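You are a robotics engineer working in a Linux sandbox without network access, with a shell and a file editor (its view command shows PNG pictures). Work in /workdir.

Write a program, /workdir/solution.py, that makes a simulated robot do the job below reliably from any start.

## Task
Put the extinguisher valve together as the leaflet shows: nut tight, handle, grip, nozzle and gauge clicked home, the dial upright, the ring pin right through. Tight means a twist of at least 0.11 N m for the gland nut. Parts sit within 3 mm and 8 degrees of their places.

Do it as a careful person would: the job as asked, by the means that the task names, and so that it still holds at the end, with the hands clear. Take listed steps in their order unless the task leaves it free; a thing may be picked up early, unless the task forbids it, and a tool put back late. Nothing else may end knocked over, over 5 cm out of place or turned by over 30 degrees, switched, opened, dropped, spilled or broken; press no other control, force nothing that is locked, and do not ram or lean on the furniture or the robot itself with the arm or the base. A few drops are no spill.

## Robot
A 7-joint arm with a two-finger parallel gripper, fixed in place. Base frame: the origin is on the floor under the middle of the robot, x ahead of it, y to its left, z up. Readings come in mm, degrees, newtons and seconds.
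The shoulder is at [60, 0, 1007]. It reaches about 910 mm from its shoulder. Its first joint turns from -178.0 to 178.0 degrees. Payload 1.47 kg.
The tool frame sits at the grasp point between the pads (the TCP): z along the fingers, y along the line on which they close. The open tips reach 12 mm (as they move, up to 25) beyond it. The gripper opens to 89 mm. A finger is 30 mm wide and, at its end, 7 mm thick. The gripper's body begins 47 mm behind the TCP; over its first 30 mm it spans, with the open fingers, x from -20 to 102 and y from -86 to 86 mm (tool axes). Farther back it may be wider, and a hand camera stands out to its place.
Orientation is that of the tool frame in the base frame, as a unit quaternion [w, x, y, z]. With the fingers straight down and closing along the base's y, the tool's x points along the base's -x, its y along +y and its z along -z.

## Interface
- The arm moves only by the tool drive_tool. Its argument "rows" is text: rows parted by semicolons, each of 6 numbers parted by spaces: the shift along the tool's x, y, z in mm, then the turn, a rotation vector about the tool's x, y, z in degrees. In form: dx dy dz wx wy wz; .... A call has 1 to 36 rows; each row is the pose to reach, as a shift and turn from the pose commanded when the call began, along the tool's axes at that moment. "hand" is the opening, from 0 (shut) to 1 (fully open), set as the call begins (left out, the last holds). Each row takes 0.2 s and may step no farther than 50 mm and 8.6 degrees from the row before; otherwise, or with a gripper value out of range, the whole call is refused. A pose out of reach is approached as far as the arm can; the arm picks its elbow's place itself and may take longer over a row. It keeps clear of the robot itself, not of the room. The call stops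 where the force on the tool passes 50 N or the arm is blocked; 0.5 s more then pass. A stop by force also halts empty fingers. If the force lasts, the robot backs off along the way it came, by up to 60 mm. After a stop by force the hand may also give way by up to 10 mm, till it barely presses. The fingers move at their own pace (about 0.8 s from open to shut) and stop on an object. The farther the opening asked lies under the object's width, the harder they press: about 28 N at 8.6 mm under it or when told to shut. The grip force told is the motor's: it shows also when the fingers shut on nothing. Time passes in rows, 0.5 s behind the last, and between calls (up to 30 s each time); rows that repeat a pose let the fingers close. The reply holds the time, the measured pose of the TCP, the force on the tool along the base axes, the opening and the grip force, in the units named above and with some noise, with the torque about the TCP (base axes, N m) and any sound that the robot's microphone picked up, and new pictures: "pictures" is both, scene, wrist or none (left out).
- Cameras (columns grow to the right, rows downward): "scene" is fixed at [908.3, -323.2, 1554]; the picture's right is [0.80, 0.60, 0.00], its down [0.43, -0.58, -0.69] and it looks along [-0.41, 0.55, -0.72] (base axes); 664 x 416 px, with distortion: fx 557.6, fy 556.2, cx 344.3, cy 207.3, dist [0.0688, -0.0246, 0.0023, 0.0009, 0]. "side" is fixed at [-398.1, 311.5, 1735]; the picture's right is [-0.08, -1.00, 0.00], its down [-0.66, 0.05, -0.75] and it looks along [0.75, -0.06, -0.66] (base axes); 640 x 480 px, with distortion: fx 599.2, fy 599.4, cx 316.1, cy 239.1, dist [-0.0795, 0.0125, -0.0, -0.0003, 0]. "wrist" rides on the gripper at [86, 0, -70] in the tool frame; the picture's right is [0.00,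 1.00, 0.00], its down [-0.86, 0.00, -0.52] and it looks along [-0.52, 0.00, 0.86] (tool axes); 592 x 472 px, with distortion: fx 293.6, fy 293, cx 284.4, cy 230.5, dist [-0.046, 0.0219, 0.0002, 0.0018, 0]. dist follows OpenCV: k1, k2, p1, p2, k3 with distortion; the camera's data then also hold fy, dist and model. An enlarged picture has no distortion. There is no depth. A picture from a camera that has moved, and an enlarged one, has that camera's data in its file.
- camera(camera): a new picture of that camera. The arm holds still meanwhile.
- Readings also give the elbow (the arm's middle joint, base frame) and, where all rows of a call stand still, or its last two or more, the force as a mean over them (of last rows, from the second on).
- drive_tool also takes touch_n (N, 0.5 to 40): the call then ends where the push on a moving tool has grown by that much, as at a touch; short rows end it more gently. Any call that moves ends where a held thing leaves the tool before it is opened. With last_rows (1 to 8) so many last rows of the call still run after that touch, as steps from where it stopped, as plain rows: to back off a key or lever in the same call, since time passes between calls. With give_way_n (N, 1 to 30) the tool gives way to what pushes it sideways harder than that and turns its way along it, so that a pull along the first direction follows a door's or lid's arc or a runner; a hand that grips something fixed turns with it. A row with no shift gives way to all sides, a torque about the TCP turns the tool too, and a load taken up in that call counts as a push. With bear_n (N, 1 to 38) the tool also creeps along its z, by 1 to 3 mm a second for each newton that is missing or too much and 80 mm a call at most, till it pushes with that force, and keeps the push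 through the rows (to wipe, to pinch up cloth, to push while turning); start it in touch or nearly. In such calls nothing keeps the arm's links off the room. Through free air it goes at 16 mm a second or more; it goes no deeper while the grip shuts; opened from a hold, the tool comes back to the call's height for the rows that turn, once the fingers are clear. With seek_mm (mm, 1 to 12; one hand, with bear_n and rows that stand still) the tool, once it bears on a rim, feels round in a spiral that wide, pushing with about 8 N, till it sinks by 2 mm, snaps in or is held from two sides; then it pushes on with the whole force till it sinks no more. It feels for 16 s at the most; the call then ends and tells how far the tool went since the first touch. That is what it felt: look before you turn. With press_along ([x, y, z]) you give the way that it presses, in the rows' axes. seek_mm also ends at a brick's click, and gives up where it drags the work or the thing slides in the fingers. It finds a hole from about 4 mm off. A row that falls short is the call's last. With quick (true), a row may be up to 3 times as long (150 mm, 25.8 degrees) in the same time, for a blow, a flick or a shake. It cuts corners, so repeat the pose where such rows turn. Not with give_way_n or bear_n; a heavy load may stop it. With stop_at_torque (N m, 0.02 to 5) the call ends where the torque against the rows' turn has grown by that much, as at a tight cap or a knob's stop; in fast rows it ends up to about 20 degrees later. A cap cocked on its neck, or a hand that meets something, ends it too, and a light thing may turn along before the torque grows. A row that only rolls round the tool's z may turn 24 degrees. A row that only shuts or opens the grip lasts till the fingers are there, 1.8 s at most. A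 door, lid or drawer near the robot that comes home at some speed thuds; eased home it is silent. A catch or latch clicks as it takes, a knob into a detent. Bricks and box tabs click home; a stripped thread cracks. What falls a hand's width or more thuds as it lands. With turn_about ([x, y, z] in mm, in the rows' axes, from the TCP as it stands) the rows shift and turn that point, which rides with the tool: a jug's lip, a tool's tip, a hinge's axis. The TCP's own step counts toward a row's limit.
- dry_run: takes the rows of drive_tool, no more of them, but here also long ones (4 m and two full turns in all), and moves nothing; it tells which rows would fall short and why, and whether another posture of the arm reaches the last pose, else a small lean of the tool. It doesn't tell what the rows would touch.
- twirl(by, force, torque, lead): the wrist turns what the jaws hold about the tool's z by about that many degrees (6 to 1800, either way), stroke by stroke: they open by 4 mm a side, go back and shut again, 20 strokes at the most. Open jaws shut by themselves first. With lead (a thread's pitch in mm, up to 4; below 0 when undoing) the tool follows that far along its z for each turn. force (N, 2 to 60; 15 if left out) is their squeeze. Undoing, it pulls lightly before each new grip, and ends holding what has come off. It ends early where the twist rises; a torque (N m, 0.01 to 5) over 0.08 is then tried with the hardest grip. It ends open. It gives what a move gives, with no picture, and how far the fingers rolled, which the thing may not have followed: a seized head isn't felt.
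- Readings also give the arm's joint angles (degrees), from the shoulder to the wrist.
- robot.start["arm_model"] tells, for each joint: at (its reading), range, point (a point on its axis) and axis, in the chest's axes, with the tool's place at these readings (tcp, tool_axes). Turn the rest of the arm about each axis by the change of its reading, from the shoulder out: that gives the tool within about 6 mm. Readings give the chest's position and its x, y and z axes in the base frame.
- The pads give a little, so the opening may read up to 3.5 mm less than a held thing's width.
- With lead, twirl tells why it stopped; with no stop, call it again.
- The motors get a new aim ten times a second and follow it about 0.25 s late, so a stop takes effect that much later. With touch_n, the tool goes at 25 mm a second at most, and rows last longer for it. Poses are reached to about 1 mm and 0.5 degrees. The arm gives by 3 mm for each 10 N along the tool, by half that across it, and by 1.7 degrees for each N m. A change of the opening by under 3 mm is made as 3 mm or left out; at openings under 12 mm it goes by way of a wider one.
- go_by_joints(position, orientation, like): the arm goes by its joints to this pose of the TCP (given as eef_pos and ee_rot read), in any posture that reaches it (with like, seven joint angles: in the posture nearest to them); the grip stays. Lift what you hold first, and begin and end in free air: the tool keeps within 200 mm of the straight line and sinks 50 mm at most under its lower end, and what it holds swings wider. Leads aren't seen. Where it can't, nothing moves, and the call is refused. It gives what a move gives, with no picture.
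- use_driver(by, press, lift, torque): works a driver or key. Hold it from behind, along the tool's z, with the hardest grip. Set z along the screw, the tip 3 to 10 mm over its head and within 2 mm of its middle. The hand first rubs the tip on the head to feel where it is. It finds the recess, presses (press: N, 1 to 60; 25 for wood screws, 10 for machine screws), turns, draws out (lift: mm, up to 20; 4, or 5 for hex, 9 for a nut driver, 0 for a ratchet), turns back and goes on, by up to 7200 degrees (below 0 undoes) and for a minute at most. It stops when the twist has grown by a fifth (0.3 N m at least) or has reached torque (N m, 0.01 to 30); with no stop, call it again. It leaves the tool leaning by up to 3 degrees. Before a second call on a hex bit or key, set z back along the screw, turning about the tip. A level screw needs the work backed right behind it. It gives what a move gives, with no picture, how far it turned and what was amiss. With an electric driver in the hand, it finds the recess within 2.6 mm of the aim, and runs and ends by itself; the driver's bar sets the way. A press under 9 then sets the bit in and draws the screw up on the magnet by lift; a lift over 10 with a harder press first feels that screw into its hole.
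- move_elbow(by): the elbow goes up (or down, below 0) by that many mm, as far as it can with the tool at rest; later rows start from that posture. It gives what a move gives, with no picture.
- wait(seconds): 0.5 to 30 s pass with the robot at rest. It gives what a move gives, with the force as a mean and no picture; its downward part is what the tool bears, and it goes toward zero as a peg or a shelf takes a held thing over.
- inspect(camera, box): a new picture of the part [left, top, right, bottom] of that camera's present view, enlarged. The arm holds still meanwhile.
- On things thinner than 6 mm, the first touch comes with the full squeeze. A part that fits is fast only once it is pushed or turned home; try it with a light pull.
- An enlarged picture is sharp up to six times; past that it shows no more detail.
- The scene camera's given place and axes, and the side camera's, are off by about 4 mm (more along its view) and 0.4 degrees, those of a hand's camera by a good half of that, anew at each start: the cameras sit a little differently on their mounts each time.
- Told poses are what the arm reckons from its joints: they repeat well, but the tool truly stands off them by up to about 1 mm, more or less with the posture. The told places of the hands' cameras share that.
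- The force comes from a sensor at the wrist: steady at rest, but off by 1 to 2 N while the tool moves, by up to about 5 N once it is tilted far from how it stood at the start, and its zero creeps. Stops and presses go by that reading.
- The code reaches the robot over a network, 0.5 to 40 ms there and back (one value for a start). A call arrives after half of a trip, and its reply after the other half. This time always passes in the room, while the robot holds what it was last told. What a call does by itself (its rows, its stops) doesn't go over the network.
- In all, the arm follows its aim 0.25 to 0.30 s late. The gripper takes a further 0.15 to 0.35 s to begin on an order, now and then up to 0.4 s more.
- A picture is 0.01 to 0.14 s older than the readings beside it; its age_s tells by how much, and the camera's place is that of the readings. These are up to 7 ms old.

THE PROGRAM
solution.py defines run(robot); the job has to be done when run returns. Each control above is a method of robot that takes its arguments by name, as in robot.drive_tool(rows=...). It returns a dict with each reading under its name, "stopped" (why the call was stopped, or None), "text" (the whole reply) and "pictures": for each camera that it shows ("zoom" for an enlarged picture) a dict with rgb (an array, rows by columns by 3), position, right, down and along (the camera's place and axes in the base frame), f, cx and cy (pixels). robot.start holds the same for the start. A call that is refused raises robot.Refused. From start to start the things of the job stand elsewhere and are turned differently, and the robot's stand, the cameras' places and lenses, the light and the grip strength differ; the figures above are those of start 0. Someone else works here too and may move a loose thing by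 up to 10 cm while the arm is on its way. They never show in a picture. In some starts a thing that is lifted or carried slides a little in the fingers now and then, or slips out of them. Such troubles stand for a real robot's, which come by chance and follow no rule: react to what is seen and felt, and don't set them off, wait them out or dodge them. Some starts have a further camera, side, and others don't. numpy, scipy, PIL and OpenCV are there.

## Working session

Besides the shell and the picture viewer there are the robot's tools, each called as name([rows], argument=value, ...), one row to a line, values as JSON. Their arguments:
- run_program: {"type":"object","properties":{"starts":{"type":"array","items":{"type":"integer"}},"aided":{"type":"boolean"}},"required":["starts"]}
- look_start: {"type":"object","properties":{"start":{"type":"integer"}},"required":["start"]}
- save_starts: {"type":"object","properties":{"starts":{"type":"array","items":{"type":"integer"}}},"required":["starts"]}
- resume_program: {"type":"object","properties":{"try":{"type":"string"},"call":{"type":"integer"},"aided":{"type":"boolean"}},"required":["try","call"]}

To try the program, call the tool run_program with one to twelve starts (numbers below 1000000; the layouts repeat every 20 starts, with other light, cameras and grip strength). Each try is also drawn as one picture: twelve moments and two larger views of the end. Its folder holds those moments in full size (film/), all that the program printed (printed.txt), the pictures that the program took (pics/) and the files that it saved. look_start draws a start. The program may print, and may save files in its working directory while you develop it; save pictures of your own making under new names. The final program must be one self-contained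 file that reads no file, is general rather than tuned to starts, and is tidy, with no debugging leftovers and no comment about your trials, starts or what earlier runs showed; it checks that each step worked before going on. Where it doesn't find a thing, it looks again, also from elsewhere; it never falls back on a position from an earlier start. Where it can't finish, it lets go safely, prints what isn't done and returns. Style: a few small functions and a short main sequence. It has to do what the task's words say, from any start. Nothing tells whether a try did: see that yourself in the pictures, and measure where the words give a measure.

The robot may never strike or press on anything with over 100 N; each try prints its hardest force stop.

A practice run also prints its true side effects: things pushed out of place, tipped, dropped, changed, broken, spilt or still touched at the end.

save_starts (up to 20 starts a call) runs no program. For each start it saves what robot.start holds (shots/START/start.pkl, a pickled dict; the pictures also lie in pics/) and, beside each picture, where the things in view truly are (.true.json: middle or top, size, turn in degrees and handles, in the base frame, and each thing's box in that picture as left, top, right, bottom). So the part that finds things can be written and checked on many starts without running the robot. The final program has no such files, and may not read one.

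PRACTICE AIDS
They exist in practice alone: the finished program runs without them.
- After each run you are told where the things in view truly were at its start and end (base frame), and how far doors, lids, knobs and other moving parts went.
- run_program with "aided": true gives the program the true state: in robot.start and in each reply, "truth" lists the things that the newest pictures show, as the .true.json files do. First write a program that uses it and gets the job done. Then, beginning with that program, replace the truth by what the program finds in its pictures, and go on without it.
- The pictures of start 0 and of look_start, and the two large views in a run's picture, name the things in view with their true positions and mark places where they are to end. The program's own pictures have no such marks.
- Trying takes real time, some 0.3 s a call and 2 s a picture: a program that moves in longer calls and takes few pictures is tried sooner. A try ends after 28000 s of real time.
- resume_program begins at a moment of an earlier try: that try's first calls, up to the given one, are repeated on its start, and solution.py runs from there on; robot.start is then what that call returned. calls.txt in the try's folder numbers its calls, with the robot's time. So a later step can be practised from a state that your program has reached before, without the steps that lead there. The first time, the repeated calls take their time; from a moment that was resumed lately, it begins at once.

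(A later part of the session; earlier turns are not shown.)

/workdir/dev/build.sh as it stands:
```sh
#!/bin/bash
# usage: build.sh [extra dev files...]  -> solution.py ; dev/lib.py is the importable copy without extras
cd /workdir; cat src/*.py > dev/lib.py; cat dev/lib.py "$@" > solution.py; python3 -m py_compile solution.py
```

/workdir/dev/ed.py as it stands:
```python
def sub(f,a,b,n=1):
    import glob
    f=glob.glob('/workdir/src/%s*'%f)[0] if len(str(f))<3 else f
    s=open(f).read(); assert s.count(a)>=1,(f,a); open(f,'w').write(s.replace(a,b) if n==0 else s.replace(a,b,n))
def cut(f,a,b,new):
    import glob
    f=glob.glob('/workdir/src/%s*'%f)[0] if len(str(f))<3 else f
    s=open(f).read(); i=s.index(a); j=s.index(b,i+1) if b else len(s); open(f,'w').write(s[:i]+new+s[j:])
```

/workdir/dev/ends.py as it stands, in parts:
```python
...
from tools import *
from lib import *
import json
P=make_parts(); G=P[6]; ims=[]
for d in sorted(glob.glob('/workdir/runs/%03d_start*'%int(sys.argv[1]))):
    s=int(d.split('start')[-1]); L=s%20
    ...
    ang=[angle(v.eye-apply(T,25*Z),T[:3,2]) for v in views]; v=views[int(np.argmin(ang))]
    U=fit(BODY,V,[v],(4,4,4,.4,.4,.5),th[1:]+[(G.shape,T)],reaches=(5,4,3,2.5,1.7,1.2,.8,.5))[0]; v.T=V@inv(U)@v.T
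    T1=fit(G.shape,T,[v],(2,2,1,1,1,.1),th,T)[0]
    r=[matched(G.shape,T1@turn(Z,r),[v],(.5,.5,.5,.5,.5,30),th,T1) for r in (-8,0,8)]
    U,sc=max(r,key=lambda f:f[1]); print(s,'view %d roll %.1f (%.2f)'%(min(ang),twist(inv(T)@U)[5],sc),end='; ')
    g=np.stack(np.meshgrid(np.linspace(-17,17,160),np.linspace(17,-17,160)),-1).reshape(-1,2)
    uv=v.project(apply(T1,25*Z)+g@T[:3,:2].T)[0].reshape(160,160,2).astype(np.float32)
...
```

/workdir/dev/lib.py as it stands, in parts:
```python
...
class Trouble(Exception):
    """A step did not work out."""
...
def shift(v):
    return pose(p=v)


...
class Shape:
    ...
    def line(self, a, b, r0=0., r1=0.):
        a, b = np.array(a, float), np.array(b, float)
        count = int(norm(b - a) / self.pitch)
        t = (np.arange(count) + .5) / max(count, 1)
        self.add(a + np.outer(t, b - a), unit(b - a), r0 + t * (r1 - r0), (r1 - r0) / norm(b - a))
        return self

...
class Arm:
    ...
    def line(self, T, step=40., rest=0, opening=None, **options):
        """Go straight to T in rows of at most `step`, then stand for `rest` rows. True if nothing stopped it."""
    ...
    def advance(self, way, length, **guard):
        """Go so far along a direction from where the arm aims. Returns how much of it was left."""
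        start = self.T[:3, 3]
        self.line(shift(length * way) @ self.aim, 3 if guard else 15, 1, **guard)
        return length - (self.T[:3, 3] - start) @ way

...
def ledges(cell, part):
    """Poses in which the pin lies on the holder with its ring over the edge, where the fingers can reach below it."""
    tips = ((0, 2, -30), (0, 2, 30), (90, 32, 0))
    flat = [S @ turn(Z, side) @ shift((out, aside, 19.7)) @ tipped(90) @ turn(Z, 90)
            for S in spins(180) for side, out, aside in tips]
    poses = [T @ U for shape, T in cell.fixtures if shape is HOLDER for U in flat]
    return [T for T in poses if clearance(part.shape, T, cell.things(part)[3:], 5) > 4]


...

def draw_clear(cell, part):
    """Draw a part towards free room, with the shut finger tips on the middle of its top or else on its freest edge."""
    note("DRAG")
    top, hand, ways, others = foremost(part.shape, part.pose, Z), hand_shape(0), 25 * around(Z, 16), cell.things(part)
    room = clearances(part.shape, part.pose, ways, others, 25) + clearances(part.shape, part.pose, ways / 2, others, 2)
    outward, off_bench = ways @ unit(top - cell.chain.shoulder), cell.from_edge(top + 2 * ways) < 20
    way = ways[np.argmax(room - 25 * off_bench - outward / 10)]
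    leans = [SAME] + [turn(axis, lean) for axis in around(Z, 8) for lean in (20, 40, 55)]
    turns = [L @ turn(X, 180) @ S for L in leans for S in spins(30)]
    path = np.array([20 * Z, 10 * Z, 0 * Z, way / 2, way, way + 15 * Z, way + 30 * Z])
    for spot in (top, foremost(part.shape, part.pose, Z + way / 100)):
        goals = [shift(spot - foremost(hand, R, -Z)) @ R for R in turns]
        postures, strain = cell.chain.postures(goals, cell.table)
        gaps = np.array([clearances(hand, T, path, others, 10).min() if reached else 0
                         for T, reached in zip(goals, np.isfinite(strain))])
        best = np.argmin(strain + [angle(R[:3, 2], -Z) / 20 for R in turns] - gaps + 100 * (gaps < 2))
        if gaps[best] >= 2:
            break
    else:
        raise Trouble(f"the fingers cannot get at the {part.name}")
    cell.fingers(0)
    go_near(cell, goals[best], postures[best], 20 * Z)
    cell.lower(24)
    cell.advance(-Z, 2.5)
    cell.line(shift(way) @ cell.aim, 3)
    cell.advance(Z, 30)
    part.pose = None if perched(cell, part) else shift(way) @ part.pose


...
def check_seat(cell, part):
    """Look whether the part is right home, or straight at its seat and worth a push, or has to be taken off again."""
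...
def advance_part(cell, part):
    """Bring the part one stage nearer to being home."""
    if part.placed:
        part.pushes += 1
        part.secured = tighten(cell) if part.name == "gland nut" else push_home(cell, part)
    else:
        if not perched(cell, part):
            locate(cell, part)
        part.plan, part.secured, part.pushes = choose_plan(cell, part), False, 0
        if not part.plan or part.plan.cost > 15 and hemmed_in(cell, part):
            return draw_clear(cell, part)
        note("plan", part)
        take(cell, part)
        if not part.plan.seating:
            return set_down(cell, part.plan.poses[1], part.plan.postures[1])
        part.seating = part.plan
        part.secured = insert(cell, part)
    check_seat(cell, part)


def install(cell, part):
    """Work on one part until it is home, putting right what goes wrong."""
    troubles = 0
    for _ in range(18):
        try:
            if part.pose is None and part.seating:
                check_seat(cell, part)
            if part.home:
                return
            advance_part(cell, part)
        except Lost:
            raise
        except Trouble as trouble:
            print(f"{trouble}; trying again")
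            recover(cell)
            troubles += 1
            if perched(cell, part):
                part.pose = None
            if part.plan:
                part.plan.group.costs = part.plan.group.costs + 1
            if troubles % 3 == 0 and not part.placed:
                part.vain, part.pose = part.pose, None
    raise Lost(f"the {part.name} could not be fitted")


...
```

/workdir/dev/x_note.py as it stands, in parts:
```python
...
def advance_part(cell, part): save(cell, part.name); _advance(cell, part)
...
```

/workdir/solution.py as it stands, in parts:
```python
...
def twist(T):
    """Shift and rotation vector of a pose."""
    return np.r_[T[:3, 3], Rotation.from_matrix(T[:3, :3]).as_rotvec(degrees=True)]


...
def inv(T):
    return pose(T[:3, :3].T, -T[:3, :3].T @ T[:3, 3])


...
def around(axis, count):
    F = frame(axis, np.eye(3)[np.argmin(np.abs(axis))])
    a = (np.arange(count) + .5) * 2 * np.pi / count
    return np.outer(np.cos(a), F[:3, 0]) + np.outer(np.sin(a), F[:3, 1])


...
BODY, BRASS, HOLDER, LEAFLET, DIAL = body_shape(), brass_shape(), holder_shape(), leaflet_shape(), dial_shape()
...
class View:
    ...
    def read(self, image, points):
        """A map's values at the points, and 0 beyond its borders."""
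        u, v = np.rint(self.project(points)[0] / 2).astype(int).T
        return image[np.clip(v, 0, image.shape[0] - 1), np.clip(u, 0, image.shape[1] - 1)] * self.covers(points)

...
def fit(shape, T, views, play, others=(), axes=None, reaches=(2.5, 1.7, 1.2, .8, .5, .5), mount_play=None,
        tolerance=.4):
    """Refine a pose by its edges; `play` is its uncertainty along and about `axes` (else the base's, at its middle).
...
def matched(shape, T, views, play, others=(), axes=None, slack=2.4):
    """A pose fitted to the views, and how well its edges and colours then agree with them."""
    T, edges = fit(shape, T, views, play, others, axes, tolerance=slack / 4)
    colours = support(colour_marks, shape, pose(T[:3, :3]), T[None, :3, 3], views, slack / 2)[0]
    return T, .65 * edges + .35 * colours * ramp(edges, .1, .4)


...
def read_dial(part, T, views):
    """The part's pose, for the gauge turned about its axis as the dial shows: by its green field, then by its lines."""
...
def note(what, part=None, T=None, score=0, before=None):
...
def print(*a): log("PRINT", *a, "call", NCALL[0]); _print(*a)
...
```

```bash
cd /workdir; cat runs/04[0-59]_start*/printed.txt runs/05[12]_start*/printed.txt | grep -o "the [a-z ]* slipped" | sort | uniq -c; echo; cat runs/0[23]*_start*/printed.txt | grep -o "the [a-z ]* slipped" | sort | uniq -c; for s in 2 7 9 12 16 123; do echo == $s; grep -E "DROPPED ring|PLAN ring|DRAG|PRINT" runs/058_start$s/log.txt | cut -c1-130 | uniq -c -w 14 | head -24; done
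```

```text
      3 the gland nut slipped
      4 the grip slipped
      6 the handle slipped
      3 the nozzle slipped
      4 the ring pin slipped
      3 the spring slipped
      3 the stem slipped

     11 the gauge slipped
     25 the gland nut slipped
     29 the grip slipped
     27 the handle slipped
      8 the nozzle slipped
     27 the ring pin slipped
     30 the spring slipped
     26 the stem slipped
== 2
      1 PRINT the spring is no longer where it was; trying again call 66
      1 PRINT the handle slipped out of the fingers; trying again call 219
      1 PRINT the grip slipped out of the fingers; trying again call 328
      1 PLAN ring pin rest 0 SEAT 2.6 w 4 tilts [16, 89] at [146.  75.  39.] call 435
      1 PRINT the ring pin slipped out of the fingers; trying again call 445
      1 PLAN ring pin rest 0 SEAT 2.6 w 4 tilts [17, 89] at [145.  75.  39.] call 481
      1 DROPPED ring pin from [-12. -61. 119.] to [-11. -66. 104.] 57 call 499
      1 PRINT Stopped: the ring pin was not found. Not done: ring pin, gauge, nozzle. call 612
== 7
      1 PRINT the grip slipped out of the fingers; trying again call 230
      1 PLAN ring pin rest 0 SEAT 4.2 w 4 tilts [36, 89] at [147.  -2.  40.] call 295
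      1 DROPPED ring pin from [-12. -61. 119.] to [ -37. -124.    2.] 90 call 313
      1 PRINT the ring pin slipped out of the fingers; trying again call 314
      2 PLAN ring pin rest 0 STOPOVER 22.9 w 28.6 tilts [0, 0] at [ -36. -125.    2.] call 360
== 9
      1 PRINT the grip slipped out of the fingers; trying again call 267
      4 PRINT the way to a hold is out of reach; trying again call 274
      1 PLAN ring pin rest 0 SEAT 2.9 w 4 tilts [17, 89] at [146.  43.  40.] call 365
      1 DROPPED ring pin from [-12. -62. 313.] to [ 111. -378. -747.] 90 call 381
      1 PRINT the ring pin slipped out of the fingers; trying again call 382
      1 PRINT Stopped: the ring pin was not found. Not done: ring pin, gauge, nozzle. call 494
== 12
      1 PRINT the grip slipped out of the fingers; trying again call 257
      1 PLAN ring pin rest 0 SEAT 3.7 w 4 tilts [31, 89] at [134.  43.  40.] call 336
      1 DROPPED ring pin from [-12. -62. 119.] to [  62. -126.    2.] 90 call 352
      1 PRINT the ring pin slipped out of the fingers; trying again call 353
      2 PLAN ring pin rest 0 STOPOVER 21.0 w 28.6 tilts [0, 0] at [  61. -127.    1.] call 396
== 16
      1 PRINT the grip slipped out of the fingers; trying again call 256
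      1 PLAN ring pin rest 0 SEAT 3.9 w 4 tilts [31, 89] at [153.  98.  40.] call 357
      1 DROPPED ring pin from [-12. -62. 314.] to [-61. -18.  10.] 93 call 374
      1 PRINT the ring pin slipped out of the fingers; trying again call 375
      3   DRAG clicked call 416
      1 PRINT no free way was found; trying again call 490
      8   DRAG clicked call 501
      6 PLAN ring pin rest 0 STOPOVER 20.3 w 28.6 tilts [0, 0] at [-88. -92.   2.] call 650
      1 PRINT Stopped: the ring pin could not be fitted. Not done: gauge, nozzle. call 806
== 123
      1 PRINT the grip slipped out of the fingers; trying again call 336
      1 PLAN ring pin rest 0 SEAT 4.0 w 4 tilts [36, 89] at [139.  32.  40.] call 405
      1 DROPPED ring pin from [139.  32. 236.] to [216.   7.  20.] 90 call 417
      1 PRINT the ring pin slipped out of the fingers; trying again call 418
     17   DRAG clicked call 458
      1 PRINT Stopped: the ring pin could not be fitted. Not done: ring pin, gauge, nozzle. call 690
```

```bash
cd /workdir; cat > /tmp/e.py <<'E'
from ed import *
sub(8,"tips = ((0, 2, -30), (0, 2, 30), (90, 32, 0))","tips = ((0, 5, -30), (0, 5, 30), (90, 35, 0))")
sub(9,"""    cell.line(shift(way) @ cell.aim, 3)
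    cell.advance(Z, 30)
""","""    cell.line(shift(way) @ cell.aim, 3, touch_n=15)
    cell.advance(Z, 30)
""")
sub(9,"""            return draw_clear(cell, part)
""","""            draw_clear(cell, part)
            raise Trouble(f"the {part.name} lay too awkwardly to be gripped")
""")
sub(9,"""    troubles = 0
    for _ in range(18):
        try:
            if part.pose is None and part.seating:
                check_seat(cell, part)
            if part.home:
                return
            advance_part(cell, part)
""","""    troubles = 0
    for _ in range(28):
        try:
            if part.pose is None and part.seating:
                check_seat(cell, part)
            if not part.home:
                advance_part(cell, part)
            if part.home:
                return
""")
sub(9,"part.plan.group.costs = part.plan.group.costs + 1","part.plan.group.costs = part.plan.group.costs + min(troubles, 3)")
E
dev/py /tmp/e.py; bash dev/build.sh dev/x_log.py dev/x_note.py; dev/py dev/mock.py 3 13 2>&1 | tail -30 | cut -c1-200; grep -n "class Trouble" -A12 src/*.py | cut -c1-140
```

```text
the spring lay too awkwardly to be gripped; trying again
3 11111111 318 calls 46s
13 11111111 309 calls 48s
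src/1_geometry.py:25:class Trouble(Exception):
src/1_geometry.py-26-    """A step did not work out."""
src/1_geometry.py-27-
src/1_geometry.py-28-
src/1_geometry.py-29-class Refusal(Trouble):
src/1_geometry.py-30-    """The robot would not make a move."""
src/1_geometry.py-31-
src/1_geometry.py-32-
src/1_geometry.py-33-class Lost(Trouble):
src/1_geometry.py-34-    """Trying the step again would not help."""
src/1_geometry.py-35-
src/1_geometry.py-36-
src/1_geometry.py-37-# ---------------------------------------------------------------- poses
```

```bash
cd /workdir; python3 - <<'E'
s=open('dev/ends.py').read()
s=s.replace("from lib import *\n","from lib import *\nimport lib\nlib.note=lambda *a:print(*a,end=' ')\n")
a=s.index("    r=[matched("); b=s.index("    g=np.stack")
s=s[:a]+"    print(s,end=' '); U=read_dial(G,T1,[v]); print('view %d roll %.1f'%(min(ang),twist(inv(T)@U)[5]),end='; ')\n"+s[b:]
s=s.replace("U=fit(BODY,V,[v],(4,4,4,.4,.4,.5),th[1:]+[(G.shape,T)],reaches=(5,4,3,2.5,1.7,1.2,.8,.5))[0]","U=max((fit(BODY,shift(d)@V,[v],(4,4,4,.4,.4,.5),th[1:]+[(G.shape,T)],reaches=(5,4,3,2.5,1.7,1.2,.8,.5)) for d in (0*Z,*4*around(Z,4),4*Z,-4*Z)),key=lambda f:f[1])[0]")
open('dev/ends.py','w').write(s)
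E
dev/py dev/ends.py 49; echo; python3 dev/final.py; python3 -m py_compile solution.py && wc -l solution.py; grep -c "note(" solution.py; cp solution.py /tmp/final_v6.py; cp solution.py dev/final_v6.txt; rm -rf /tmp/src_v6; cp -r src /tmp/src_v6
```

```text
134 dial 8.8 (1.00) view 52 roll 8.8; 135 dial -1.0 (1.00) view 49 roll -1.0; 136 dial 0.0 (1.00) view 49 roll 0.0; 137 dial -2.5 (1.00) view 47 roll -2.5; 138 dial -0.8 (0.99) view 40 roll -0.8; 139 dial 0.6 (1.00) view 49 roll 0.6; 153 dial 0.8 (1.00) view 46 roll 0.8; 
unused: ['run']
1864 lines; ['note']
1864 solution.py
0
```

run_program(starts=[140,141,142,143,144,145,146])

```text
start 140: the program ran to its end; ended at 897 s after 480 calls; force stops 0; side effects: none; picture: runs/059_start140/film.png
truly, at the start (base frame, mm): valve spring middle [662.0, 330.0, 762.0], turned 8.0 degrees; valve stem middle [870.0, 199.0, 772.0], turned 142.0 degrees; ring pin middle [718.0, 150.0, 791.0], turned -41.0 degrees; gland nut middle [506.0, 187.0, 758.0], turned 143.0 degrees; carrying handle middle [553.0, 392.0, 769.0], turned -157.0 degrees; squeeze grip middle [395.0, 352.0, 758.0], turned -130.0 degrees; pressure gauge middle [745.0, 228.0, 762.0], turned 174.0 degrees; nozzle middle [722.0, 63.0, 786.0], turned 138.0 degrees
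truly, at the end (base frame, mm): valve spring middle [616.0, 285.0, 826.0], turned -32.0 degrees; valve stem middle [616.0, 284.0, 851.0], turned -96.0 degrees; ring pin middle [600.0, 285.0, 870.0], turned 135.0 degrees; gland nut middle [617.0, 284.0, 848.0], turned 159.0 degrees; carrying handle middle [594.0, 307.0, 855.0], turned -45.0 degrees; squeeze grip middle [595.0, 305.0, 882.0], turned -45.0 degrees; pressure gauge middle [594.0, 262.0, 811.0], turned -45.0 degrees; nozzle middle [651.0, 250.0, 810.0], turned -134.0 degrees

start 141: the program ran to its end; ended at 843 s after 454 calls; force stops 0; side effects: none; picture: runs/059_start141/film.png
truly, at the start (base frame, mm): valve spring middle [704.0, -18.0, 780.0], turned 93.0 degrees; valve stem middle [735.0, 194.0, 772.0], turned 18.0 degrees; ring pin middle [750.0, 78.0, 791.0], turned -46.0 degrees; gland nut middle [540.0, 121.0, 758.0], turned 66.0 degrees; carrying handle middle [563.0, 392.0, 769.0], turned -38.0 degrees; squeeze grip middle [440.0, 273.0, 758.0], turned -137.0 degrees; pressure gauge middle [851.0, 130.0, 762.0], turned -174.0 degrees; nozzle middle [747.0, -10.0, 786.0], turned 134.0 degrees
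truly, at the end (base frame, mm): valve spring middle [617.0, 214.0, 826.0], turned 97.0 degrees; valve stem middle [617.0, 214.0, 851.0], turned 34.0 degrees; ring pin middle [600.0, 214.0, 870.0], turned 135.0 degrees; gland nut middle [617.0, 214.0, 848.0], turned 96.0 degrees; carrying handle middle [594.0, 237.0, 855.0], turned -46.0 degrees; squeeze grip middle [595.0, 235.0, 882.0], turned -45.0 degrees; pressure gauge middle [594.0, 191.0, 811.0], turned -45.0 degrees; nozzle middle [651.0, 179.0, 810.0], turned -132.0 degrees

start 142: the program ran to its end; ended at 934 s after 489 calls; force stops 0; side effects: none; picture: runs/059_start142/film.png
truly, at the start (base frame, mm): valve spring middle [642.0, 187.0, 762.0], turned 8.0 degrees; valve stem middle [606.0, 221.0, 772.0], turned -73.0 degrees; ring pin middle [702.0, 92.0, 791.0], turned -62.0 degrees; gland nut middle [533.0, -40.0, 758.0], turned 146.0 degrees; carrying handle middle [516.0, 294.0, 769.0], turned -173.0 degrees; squeeze grip middle [363.0, 154.0, 758.0], turned 158.0 degrees; pressure gauge middle [683.0, -148.0, 762.0], turned -45.0 degrees; nozzle middle [719.0, -86.0, 759.0], turned -79.0 degrees; leaflet middle [710.0, 375.0, 883.0], turned -44.0 degrees
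truly, at the end (base frame, mm): valve spring middle [545.0, 143.0, 826.0], turned 8.0 degrees; valve stem middle [545.0, 143.0, 851.0], turned 17.0 degrees; ring pin middle [530.0, 143.0, 870.0], turned 136.0 degrees; gland nut middle [546.0, 143.0, 848.0], turned -166.0 degrees; carrying handle middle [523.0, 166.0, 855.0], turned -45.0 degrees; squeeze grip middle [525.0, 164.0, 882.0], turned -45.0 degrees; pressure gauge middle [523.0, 120.0, 811.0], turned -45.0 degrees; nozzle middle [580.0, 108.0, 811.0], turned 41.0 degrees; leaflet middle [710.0, 375.0, 883.0], turned -44.0 degrees
the handle slipped out of the fingers; trying again

start 143: the program ran to its end; ended at 1089 s after 565 calls; force stops 0; side effects: none; picture: runs/059_start143/film.png
truly, at the start (base frame, mm): valve spring middle [441.0, -227.0, 757.0], turned 0.0 degrees; valve stem middle [516.0, -334.0, 772.0], turned -84.0 degrees; ring pin middle [469.0, -273.0, 791.0], turned -91.0 degrees; gland nut middle [331.0, -76.0, 758.0], turned 138.0 degrees; carrying handle middle [518.0, 23.0, 769.0], turned 65.0 degrees; squeeze grip middle [354.0, 54.0, 758.0], turned -100.0 degrees; pressure gauge middle [545.0, -241.0, 762.0], turned -21.0 degrees; nozzle middle [442.0, -402.0, 759.0], turned 150.0 degrees; leaflet middle [704.0, -163.0, 883.0], turned -84.0 degrees; valve parts holder middle [406.0, -304.0, 762.0], turned -91.0 degrees
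truly, at the end (base frame, mm): valve spring middle [438.0, -135.0, 826.0], turned 133.0 degrees; valve stem middle [437.0, -135.0, 851.0], turned -129.0 degrees; ring pin middle [426.0, -123.0, 870.0], turned -88.0 degrees; gland nut middle [437.0, -135.0, 848.0], turned 126.0 degrees; carrying handle middle [436.0, -103.0, 855.0], turned -89.0 degrees; squeeze grip middle [437.0, -105.0, 882.0], turned -90.0 degrees; pressure gauge middle [405.0, -135.0, 811.0], turned -90.0 degrees; nozzle middle [437.0, -184.0, 811.0], turned -178.0 degrees; leaflet middle [704.0, -163.0, 883.0], turned -84.0 degrees; valve parts holder middle [406.0, -304.0, 763.0], turned -91.0 degrees

start 144: the program ran to its end; ended at 842 s after 448 calls; force stops 0; side effects: none; picture: runs/059_start144/film.png
truly, at the start (base frame, mm): valve spring middle [645.0, -178.0, 762.0], turned 61.0 degrees; valve stem middle [464.0, -183.0, 772.0], turned -22.0 degrees; ring pin middle [575.0, -297.0, 791.0], turned -90.0 degrees; gland nut middle [512.0, -234.0, 758.0], turned 166.0 degrees; carrying handle middle [673.0, -49.0, 769.0], turned 160.0 degrees; squeeze grip middle [517.0, 16.0, 758.0], turned -37.0 degrees; pressure gauge middle [741.0, -469.0, 762.0], turned -30.0 degrees; nozzle middle [548.0, -443.0, 759.0], turned 61.0 degrees; valve parts holder middle [513.0, -328.0, 762.0], turned -90.0 degrees; tap bonnet middle [567.0, -545.0, 759.0], turned 90.0 degrees
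truly, at the end (base frame, mm): valve spring middle [587.0, -185.0, 826.0], turned 39.0 degrees; valve stem middle [587.0, -185.0, 851.0], turned -7.0 degrees; ring pin middle [576.0, -173.0, 870.0], turned -89.0 degrees; gland nut middle [587.0, -185.0, 848.0], turned 169.0 degrees; carrying handle middle [587.0, -152.0, 855.0], turned -90.0 degrees; squeeze grip middle [587.0, -155.0, 882.0], turned -90.0 degrees; pressure gauge middle [555.0, -185.0, 811.0], turned -90.0 degrees; nozzle middle [587.0, -233.0, 811.0], turned -177.0 degrees; valve parts holder middle [513.0, -328.0, 763.0], turned -90.0 degrees; tap bonnet middle [567.0, -545.0, 759.0], turned 90.0 degrees
the handle is no longer where it was; trying again

start 145: the program ran to its end; ended at 820 s after 430 calls; force stops 0; side effects: none; picture: runs/059_start145/film.png
truly, at the start (base frame, mm): valve spring middle [503.0, 62.0, 762.0], turned -178.0 degrees; valve stem middle [346.0, 274.0, 772.0], turned 18.0 degrees; ring pin middle [608.0, 216.0, 791.0], turned -43.0 degrees; gland nut middle [440.0, 176.0, 758.0], turned -122.0 degrees; carrying handle middle [390.0, 413.0, 769.0], turned -70.0 degrees; squeeze grip middle [270.0, 338.0, 758.0], turned -94.0 degrees; pressure gauge middle [725.0, 114.0, 762.0], turned 67.0 degrees; nozzle middle [673.0, 57.0, 759.0], turned -98.0 degrees; valve parts holder middle [588.0, 149.0, 762.0], turned -43.0 degrees
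truly, at the end (base frame, mm): valve spring middle [475.0, 285.0, 826.0], turned 116.0 degrees; valve stem middle [475.0, 285.0, 851.0], turned -11.0 degrees; ring pin middle [459.0, 285.0, 870.0], turned -44.0 degrees; gland nut middle [475.0, 284.0, 848.0], turned -106.0 degrees; carrying handle middle [452.0, 307.0, 855.0], turned -45.0 degrees; squeeze grip middle [454.0, 305.0, 882.0], turned -45.0 degrees; pressure gauge middle [453.0, 262.0, 811.0], turned -45.0 degrees; nozzle middle [509.0, 249.0, 812.0], turned 57.0 degrees; valve parts holder middle [588.0, 149.0, 763.0], turned -43.0 degrees

start 146: the program ran to its end; ended at 838 s after 441 calls; force stops 0; side effects: none; picture: runs/059_start146/film.png
truly, at the start (base frame, mm): valve spring middle [334.0, 139.0, 762.0], turned 5.0 degrees; valve stem middle [658.0, 201.0, 772.0], turned -153.0 degrees; ring pin middle [552.0, 148.0, 791.0], turned -40.0 degrees; gland nut middle [432.0, 124.0, 758.0], turned -151.0 degrees; carrying handle middle [430.0, 399.0, 769.0], turned 168.0 degrees; squeeze grip middle [344.0, 223.0, 758.0], turned -21.0 degrees; pressure gauge middle [563.0, 243.0, 762.0], turned 158.0 degrees; nozzle middle [623.0, 24.0, 759.0], turned 164.0 degrees; leaflet middle [688.0, 394.0, 883.0], turned -46.0 degrees; valve parts holder middle [535.0, 80.0, 762.0], turned -40.0 degrees
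truly, at the end (base frame, mm): valve spring middle [440.0, 249.0, 826.0], turned 50.0 degrees; valve stem middle [439.0, 249.0, 851.0], turned -138.0 degrees; ring pin middle [423.0, 249.0, 870.0], turned -44.0 degrees; gland nut middle [440.0, 249.0, 848.0], turned -131.0 degrees; carrying handle middle [417.0, 272.0, 855.0], turned -45.0 degrees; squeeze grip middle [418.0, 270.0, 882.0], turned -45.0 degrees; pressure gauge middle [417.0, 226.0, 811.0], turned -45.0 degrees; nozzle middle [474.0, 215.0, 811.0], turned 47.0 degrees; leaflet middle [688.0, 394.0, 883.0], turned -46.0 degrees; valve parts holder middle [535.0, 80.0, 763.0], turned -40.0 degrees
the spring is no longer where it was; trying again
```

```bash
cd /workdir; cmp solution.py dev/final_v6.txt && echo "solution.py = v6 final"; ls runs | tail -8; dev/py dev/ends.py 59; echo; for d in runs/059_*; do echo "$d: $(cat $d/printed.txt | tr '\n' '|' | cut -c1-200)"; done; ls runs/059_start140 | head
```

```text
solution.py = v6 final
058_start9
059_start140
059_start141
059_start142
059_start143
059_start144
059_start145
059_start146
140 dial 1.3 (1.00) view 47 roll 1.3; 141 dial 1.6 (1.00) view 44 roll 1.7; 142 dial -0.6 (1.00) view 41 roll -0.6; 143 dial -0.3 (1.00) view 45 roll -0.3; 144 dial -4.4 (1.00) view 46 roll -4.4; 145 dial 0.3 (1.00) view 51 roll 0.3; 146 dial 0.1 (0.99) view 52 roll 0.1; 
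runs/059_start140: 
runs/059_start141: 
runs/059_start142: the handle slipped out of the fingers; trying again|
runs/059_start143: 
runs/059_start144: the handle is no longer where it was; trying again|
runs/059_start145: 
runs/059_start146: the spring is no longer where it was; trying again|
calls.txt
film
film.png
pics
printed.txt
solution.py
```

View /workdir/v/ends.png

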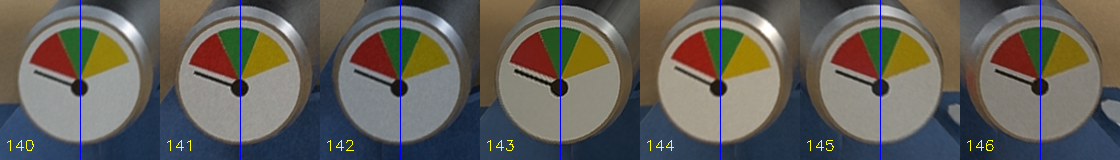

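```bash
cd /workdir; grep -h "twirl" runs/059_start140/calls.txt | cut -c1-220; for d in runs/059_*; do echo -n "$(grep -c twirl $d/calls.txt) "; done; echo
```

```text
160 308.1 s twirl
161 344.9 s twirl
2 2 2 2 2 2 2 
```

View /workdir/runs/059_start144/film.png

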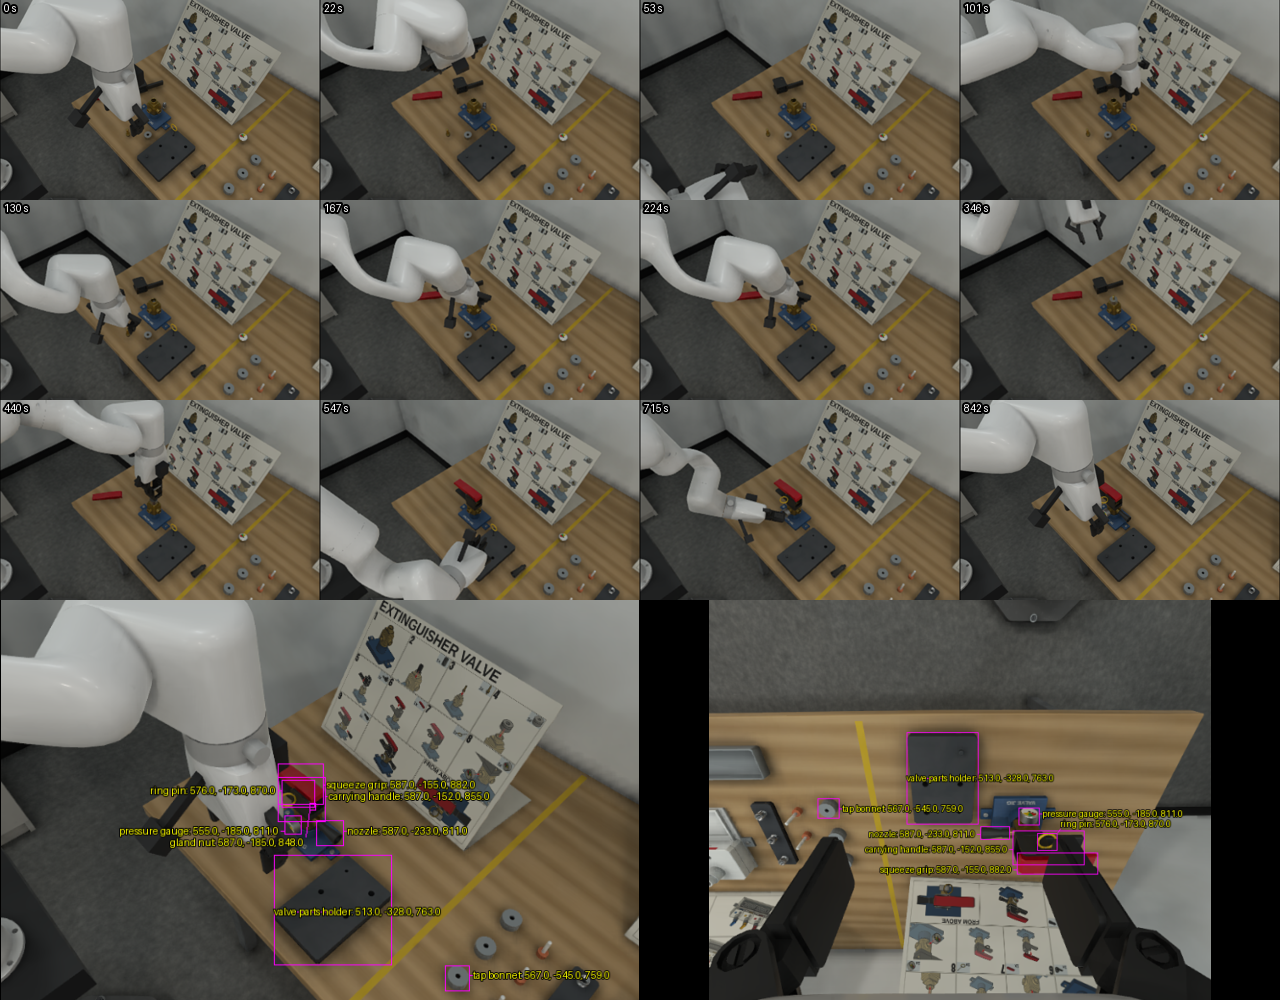

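run_program(starts=[147,148,149,150,151,152,154])

```text
start 147: the program ran to its end; ended at 903 s after 465 calls; force stops 0; side effects: none; picture: runs/060_start147/film.png
truly, at the start (base frame, mm): valve spring middle [684.0, 73.0, 762.0], turned -56.0 degrees; valve stem middle [567.0, -89.0, 772.0], turned 57.0 degrees; ring pin middle [543.0, 144.0, 791.0], turned -54.0 degrees; gland nut middle [392.0, 144.0, 758.0], turned -129.0 degrees; carrying handle middle [370.0, 377.0, 769.0], turned 95.0 degrees; squeeze grip middle [252.0, 306.0, 758.0], turned 2.0 degrees; pressure gauge middle [630.0, 219.0, 762.0], turned 129.0 degrees; nozzle middle [550.0, 22.0, 759.0], turned -57.0 degrees; leaflet middle [623.0, 449.0, 883.0], turned -50.0 degrees; valve parts holder middle [510.0, 83.0, 762.0], turned -54.0 degrees
truly, at the end (base frame, mm): valve spring middle [440.0, 249.0, 826.0], turned -12.0 degrees; valve stem middle [440.0, 249.0, 851.0], turned 103.0 degrees; ring pin middle [423.0, 250.0, 870.0], turned -45.0 degrees; gland nut middle [440.0, 249.0, 848.0], turned -114.0 degrees; carrying handle middle [417.0, 272.0, 855.0], turned -46.0 degrees; squeeze grip middle [419.0, 270.0, 882.0], turned -45.0 degrees; pressure gauge middle [417.0, 226.0, 811.0], turned -45.0 degrees; nozzle middle [474.0, 214.0, 811.0], turned -138.0 degrees; leaflet middle [623.0, 449.0, 883.0], turned -50.0 degrees; valve parts holder middle [510.0, 83.0, 763.0], turned -54.0 degrees

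start 148: the program ran to its end; ended at 972 s after 489 calls; force stops 0; side effects: none; picture: runs/060_start148/film.png
truly, at the start (base frame, mm): valve spring middle [619.0, 224.0, 762.0], turned -170.0 degrees; valve stem middle [590.0, 54.0, 772.0], turned -176.0 degrees; ring pin middle [677.0, 57.0, 791.0], turned -45.0 degrees; gland nut middle [464.0, 63.0, 758.0], turned 144.0 degrees; carrying handle middle [447.0, 270.0, 769.0], turned -16.0 degrees; squeeze grip middle [359.0, 163.0, 758.0], turned -154.0 degrees; pressure gauge middle [739.0, 101.0, 762.0], turned -62.0 degrees; nozzle middle [722.0, -64.0, 759.0], turned -167.0 degrees
truly, at the end (base frame, mm): valve spring middle [546.0, 143.0, 826.0], turned 54.0 degrees; valve stem middle [545.0, 143.0, 851.0], turned -161.0 degrees; ring pin middle [530.0, 143.0, 870.0], turned -44.0 degrees; gland nut middle [546.0, 143.0, 848.0], turned 176.0 degrees; carrying handle middle [523.0, 166.0, 855.0], turned -45.0 degrees; squeeze grip middle [525.0, 164.0, 882.0], turned -45.0 degrees; pressure gauge middle [523.0, 120.0, 811.0], turned -45.0 degrees; nozzle middle [580.0, 108.0, 812.0], turned 53.0 degrees
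the spring is no longer where it was; trying again

start 149: the program ran to its end; ended at 1029 s after 548 calls; force stops 0; side effects: none; picture: runs/060_start149/film.png
truly, at the start (base frame, mm): valve spring middle [491.0, 258.0, 762.0], turned 177.0 degrees; valve stem middle [662.0, 299.0, 772.0], turned 115.0 degrees; ring pin middle [715.0, 176.0, 791.0], turned -46.0 degrees; gland nut middle [527.0, 182.0, 758.0], turned 163.0 degrees; carrying handle middle [498.0, 417.0, 769.0], turned 122.0 degrees; squeeze grip middle [424.0, 297.0, 758.0], turned -167.0 degrees; pressure gauge middle [847.0, 81.0, 762.0], turned -23.0 degrees; nozzle middle [759.0, 56.0, 759.0], turned 94.0 degrees; valve parts holder middle [692.0, 110.0, 762.0], turned -46.0 degrees
truly, at the end (base frame, mm): valve spring middle [581.0, 248.0, 826.0], turned 27.0 degrees; valve stem middle [581.0, 248.0, 851.0], turned 114.0 degrees; ring pin middle [565.0, 249.0, 870.0], turned 135.0 degrees; gland nut middle [581.0, 249.0, 848.0], turned -161.0 degrees; carrying handle middle [558.0, 272.0, 855.0], turned -45.0 degrees; squeeze grip middle [560.0, 270.0, 882.0], turned -45.0 degrees; pressure gauge middle [559.0, 226.0, 811.0], turned -45.0 degrees; nozzle middle [615.0, 214.0, 811.0], turned -135.0 degrees; valve parts holder middle [692.0, 110.0, 763.0], turned -46.0 degrees
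the grip slipped out of the fingers; trying again

start 150: the program ran to its end; ended at 1212 s after 647 calls; force stops 0; side effects: none; picture: runs/060_start150/film.png
truly, at the start (base frame, mm): valve spring middle [356.0, 322.0, 762.0], turned 168.0 degrees; valve stem middle [494.0, 344.0, 772.0], turned -56.0 degrees; ring pin middle [565.0, 192.0, 791.0], turned -40.0 degrees; gland nut middle [374.0, 166.0, 758.0], turned -42.0 degrees; carrying handle middle [385.0, 408.0, 769.0], turned 147.0 degrees; squeeze grip middle [286.0, 263.0, 758.0], turned -169.0 degrees; pressure gauge middle [744.0, 139.0, 762.0], turned 136.0 degrees; nozzle middle [619.0, 55.0, 759.0], turned 159.0 degrees; leaflet middle [616.0, 437.0, 883.0], turned -44.0 degrees; valve parts holder middle [549.0, 124.0, 762.0], turned -40.0 degrees
truly, at the end (base frame, mm): valve spring middle [439.0, 249.0, 826.0], turned -60.0 degrees; valve stem middle [440.0, 249.0, 851.0], turned -71.0 degrees; ring pin middle [424.0, 250.0, 870.0], turned 135.0 degrees; gland nut middle [440.0, 249.0, 848.0], turned -8.0 degrees; carrying handle middle [417.0, 272.0, 855.0], turned -45.0 degrees; squeeze grip middle [419.0, 270.0, 882.0], turned -45.0 degrees; pressure gauge middle [417.0, 226.0, 811.0], turned -45.0 degrees; nozzle middle [474.0, 215.0, 811.0], turned -135.0 degrees; leaflet middle [616.0, 437.0, 883.0], turned -44.0 degrees; valve parts holder middle [549.0, 124.0, 763.0], turned -40.0 degrees
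the ring pin has slid too far in the fingers; trying again
the ring pin slipped out of the fingers; trying again

start 151: the program ran to its end; ended at 829 s after 439 calls; force stops 1, the hardest at 50 N; side effects: none; picture: runs/060_start151/film.png
truly, at the start (base frame, mm): valve spring middle [520.0, 323.0, 762.0], turned -112.0 degrees; valve stem middle [434.0, 205.0, 772.0], turned -11.0 degrees; ring pin middle [536.0, 198.0, 791.0], turned -45.0 degrees; gland nut middle [302.0, 182.0, 758.0], turned -157.0 degrees; carrying handle middle [317.0, 426.0, 769.0], turned 70.0 degrees; squeeze grip middle [247.0, 303.0, 758.0], turned 132.0 degrees; pressure gauge middle [585.0, 231.0, 762.0], turned -47.0 degrees; nozzle middle [549.0, 47.0, 759.0], turned -92.0 degrees
truly, at the end (base frame, mm): valve spring middle [404.0, 285.0, 826.0], turned -91.0 degrees; valve stem middle [405.0, 285.0, 851.0], turned -145.0 degrees; ring pin middle [388.0, 285.0, 870.0], turned -45.0 degrees; gland nut middle [404.0, 284.0, 848.0], turned -124.0 degrees; carrying handle middle [381.0, 307.0, 855.0], turned -45.0 degrees; squeeze grip middle [383.0, 305.0, 882.0], turned -45.0 degrees; pressure gauge middle [382.0, 262.0, 811.0], turned -45.0 degrees; nozzle middle [438.0, 249.0, 810.0], turned 39.0 degrees

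start 152: the program ran to its end; ended at 1092 s after 585 calls; force stops 0; side effects: none; picture: runs/060_start152/film.png
truly, at the start (base frame, mm): valve spring middle [471.0, 189.0, 757.0], turned -45.0 degrees; valve stem middle [470.0, 165.0, 772.0], turned -97.0 degrees; ring pin middle [635.0, 185.0, 791.0], turned -47.0 degrees; gland nut middle [441.0, 98.0, 758.0], turned 35.0 degrees; carrying handle middle [418.0, 376.0, 769.0], turned 149.0 degrees; squeeze grip middle [365.0, 203.0, 758.0], turned -52.0 degrees; pressure gauge middle [770.0, 144.0, 762.0], turned 68.0 degrees; nozzle middle [624.0, 37.0, 759.0], turned -83.0 degrees; valve parts holder middle [612.0, 120.0, 762.0], turned -47.0 degrees
truly, at the end (base frame, mm): valve spring middle [511.0, 249.0, 826.0], turned 73.0 degrees; valve stem middle [510.0, 249.0, 851.0], turned -82.0 degrees; ring pin middle [494.0, 250.0, 870.0], turned 135.0 degrees; gland nut middle [511.0, 249.0, 848.0], turned 65.0 degrees; carrying handle middle [488.0, 272.0, 855.0], turned -46.0 degrees; squeeze grip middle [489.0, 270.0, 882.0], turned -45.0 degrees; pressure gauge middle [488.0, 226.0, 811.0], turned -45.0 degrees; nozzle middle [545.0, 214.0, 811.0], turned -136.0 degrees; valve parts holder middle [612.0, 120.0, 763.0], turned -47.0 degrees
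the nozzle slipped out of the fingers; trying again
the nozzle slipped out of the fingers; trying again

start 154: the program ran to its end; ended at 790 s after 404 calls; force stops 0; side effects: none; picture: runs/060_start154/film.png
truly, at the start (base frame, mm): valve spring middle [496.0, 23.0, 762.0], turned -156.0 degrees; valve stem middle [537.0, 350.0, 772.0], turned -60.0 degrees; ring pin middle [577.0, 245.0, 791.0], turned -30.0 degrees; gland nut middle [389.0, 350.0, 758.0], turned 155.0 degrees; carrying handle middle [434.0, 451.0, 769.0], turned 114.0 degrees; squeeze grip middle [275.0, 321.0, 758.0], turned 29.0 degrees; pressure gauge middle [629.0, 212.0, 772.0], turned -30.0 degrees; nozzle middle [601.0, 27.0, 759.0], turned -49.0 degrees
truly, at the end (base frame, mm): valve spring middle [475.0, 284.0, 826.0], turned -79.0 degrees; valve stem middle [476.0, 284.0, 851.0], turned -60.0 degrees; ring pin middle [459.0, 285.0, 870.0], turned -45.0 degrees; gland nut middle [475.0, 284.0, 848.0], turned 160.0 degrees; carrying handle middle [452.0, 307.0, 855.0], turned -45.0 degrees; squeeze grip middle [454.0, 306.0, 882.0], turned -45.0 degrees; pressure gauge middle [453.0, 262.0, 811.0], turned -45.0 degrees; nozzle middle [510.0, 250.0, 811.0], turned 46.0 degrees
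```

```bash
cd /workdir; dev/py dev/ends.py 60; echo; for d in runs/060_*; do echo -n "$(grep -c twirl $d/calls.txt) "; done; echo; grep -n -i -E "stop|50 N" runs/060_start151/calls.txt | head -5 | cut -c1-200; sed -n '1,3p' runs/060_start151/calls.txt | cut -c1-200; awk '{print $4}' runs/060_start151/calls.txt | sort | uniq -c; ls runs/060_start151/film
```

```text
147 dial 5.8 (0.99) view 52 roll 5.8; 148 dial 0.0 (1.00) view 41 roll 0.0; 149 dial 1.0 (1.00) view 46 roll 1.0; 150 dial 1.3 (1.00) view 52 roll 1.3; 151 dial 0.6 (1.00) view 57 roll 0.6; 152 dial 0.7 (0.90) view 48 roll 0.7; 154 dial -0.8 (1.00) view 51 roll -0.8; 
2 2 2 2 2 2 2 
1 3.0 s go_by_joints
2 3.0 s inspect
3 4.9 s go_by_joints
    247 drive_tool
    105 go_by_joints
     85 inspect
      2 twirl
00_0s.png
01_29s.png
02_53s.png
03_101s.png
04_131s.png
05_166s.png
06_214s.png
07_331s.png
08_411s.png
09_537s.png
10_672s.png
11_829s.png
```

View /workdir/v/ends.png

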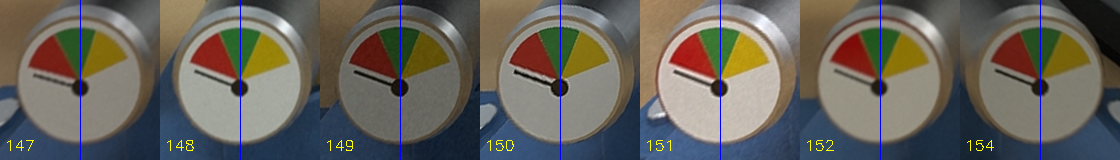

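View /workdir/runs/060_start151/film.png

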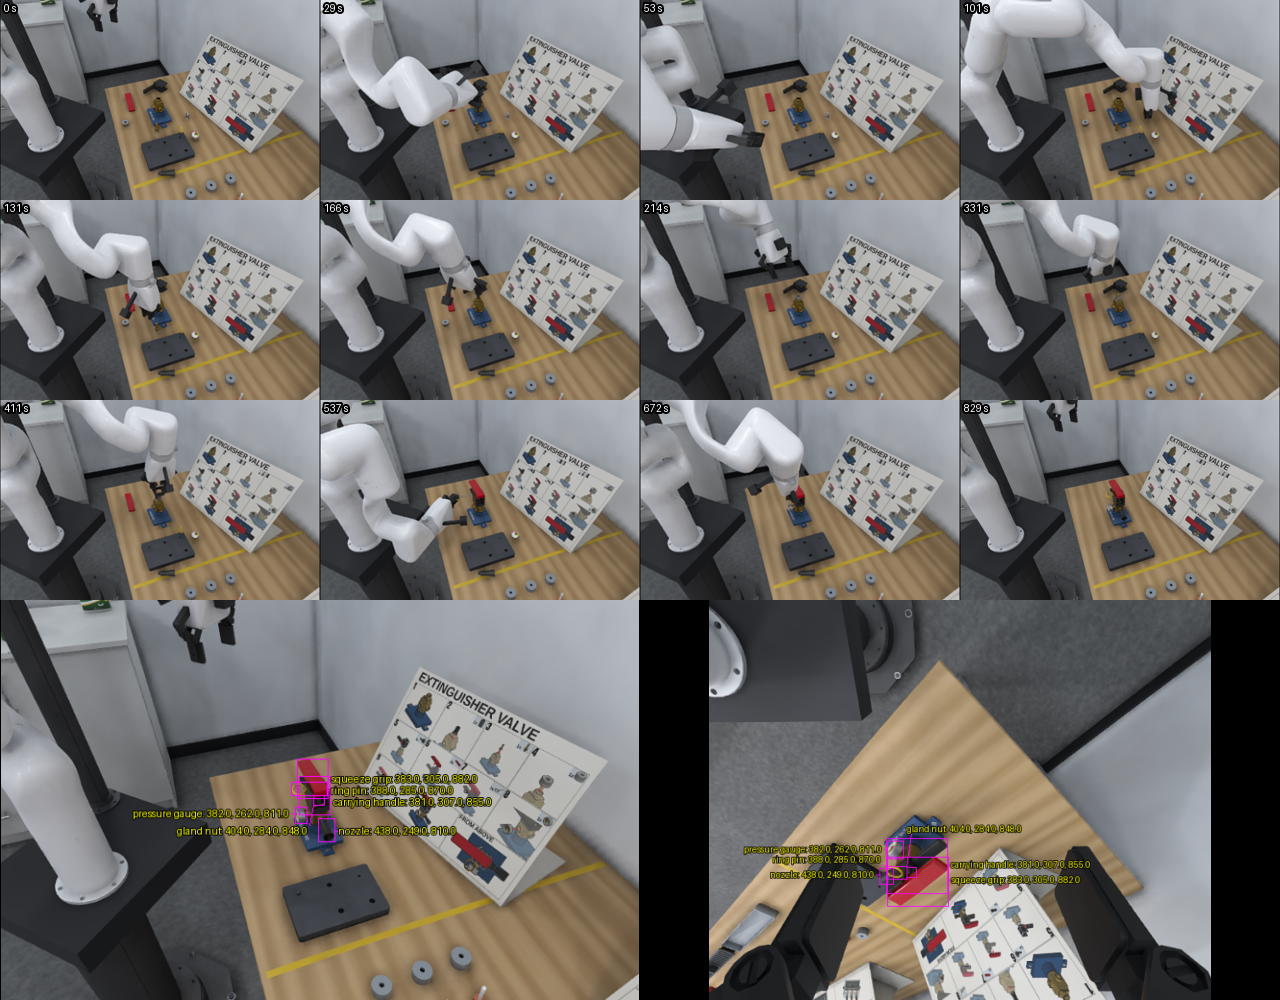

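```bash
cd /workdir; bash dev/build.sh dev/x_log.py dev/x_note.py; python3 -m py_compile solution.py && echo built
```

```text
built
```

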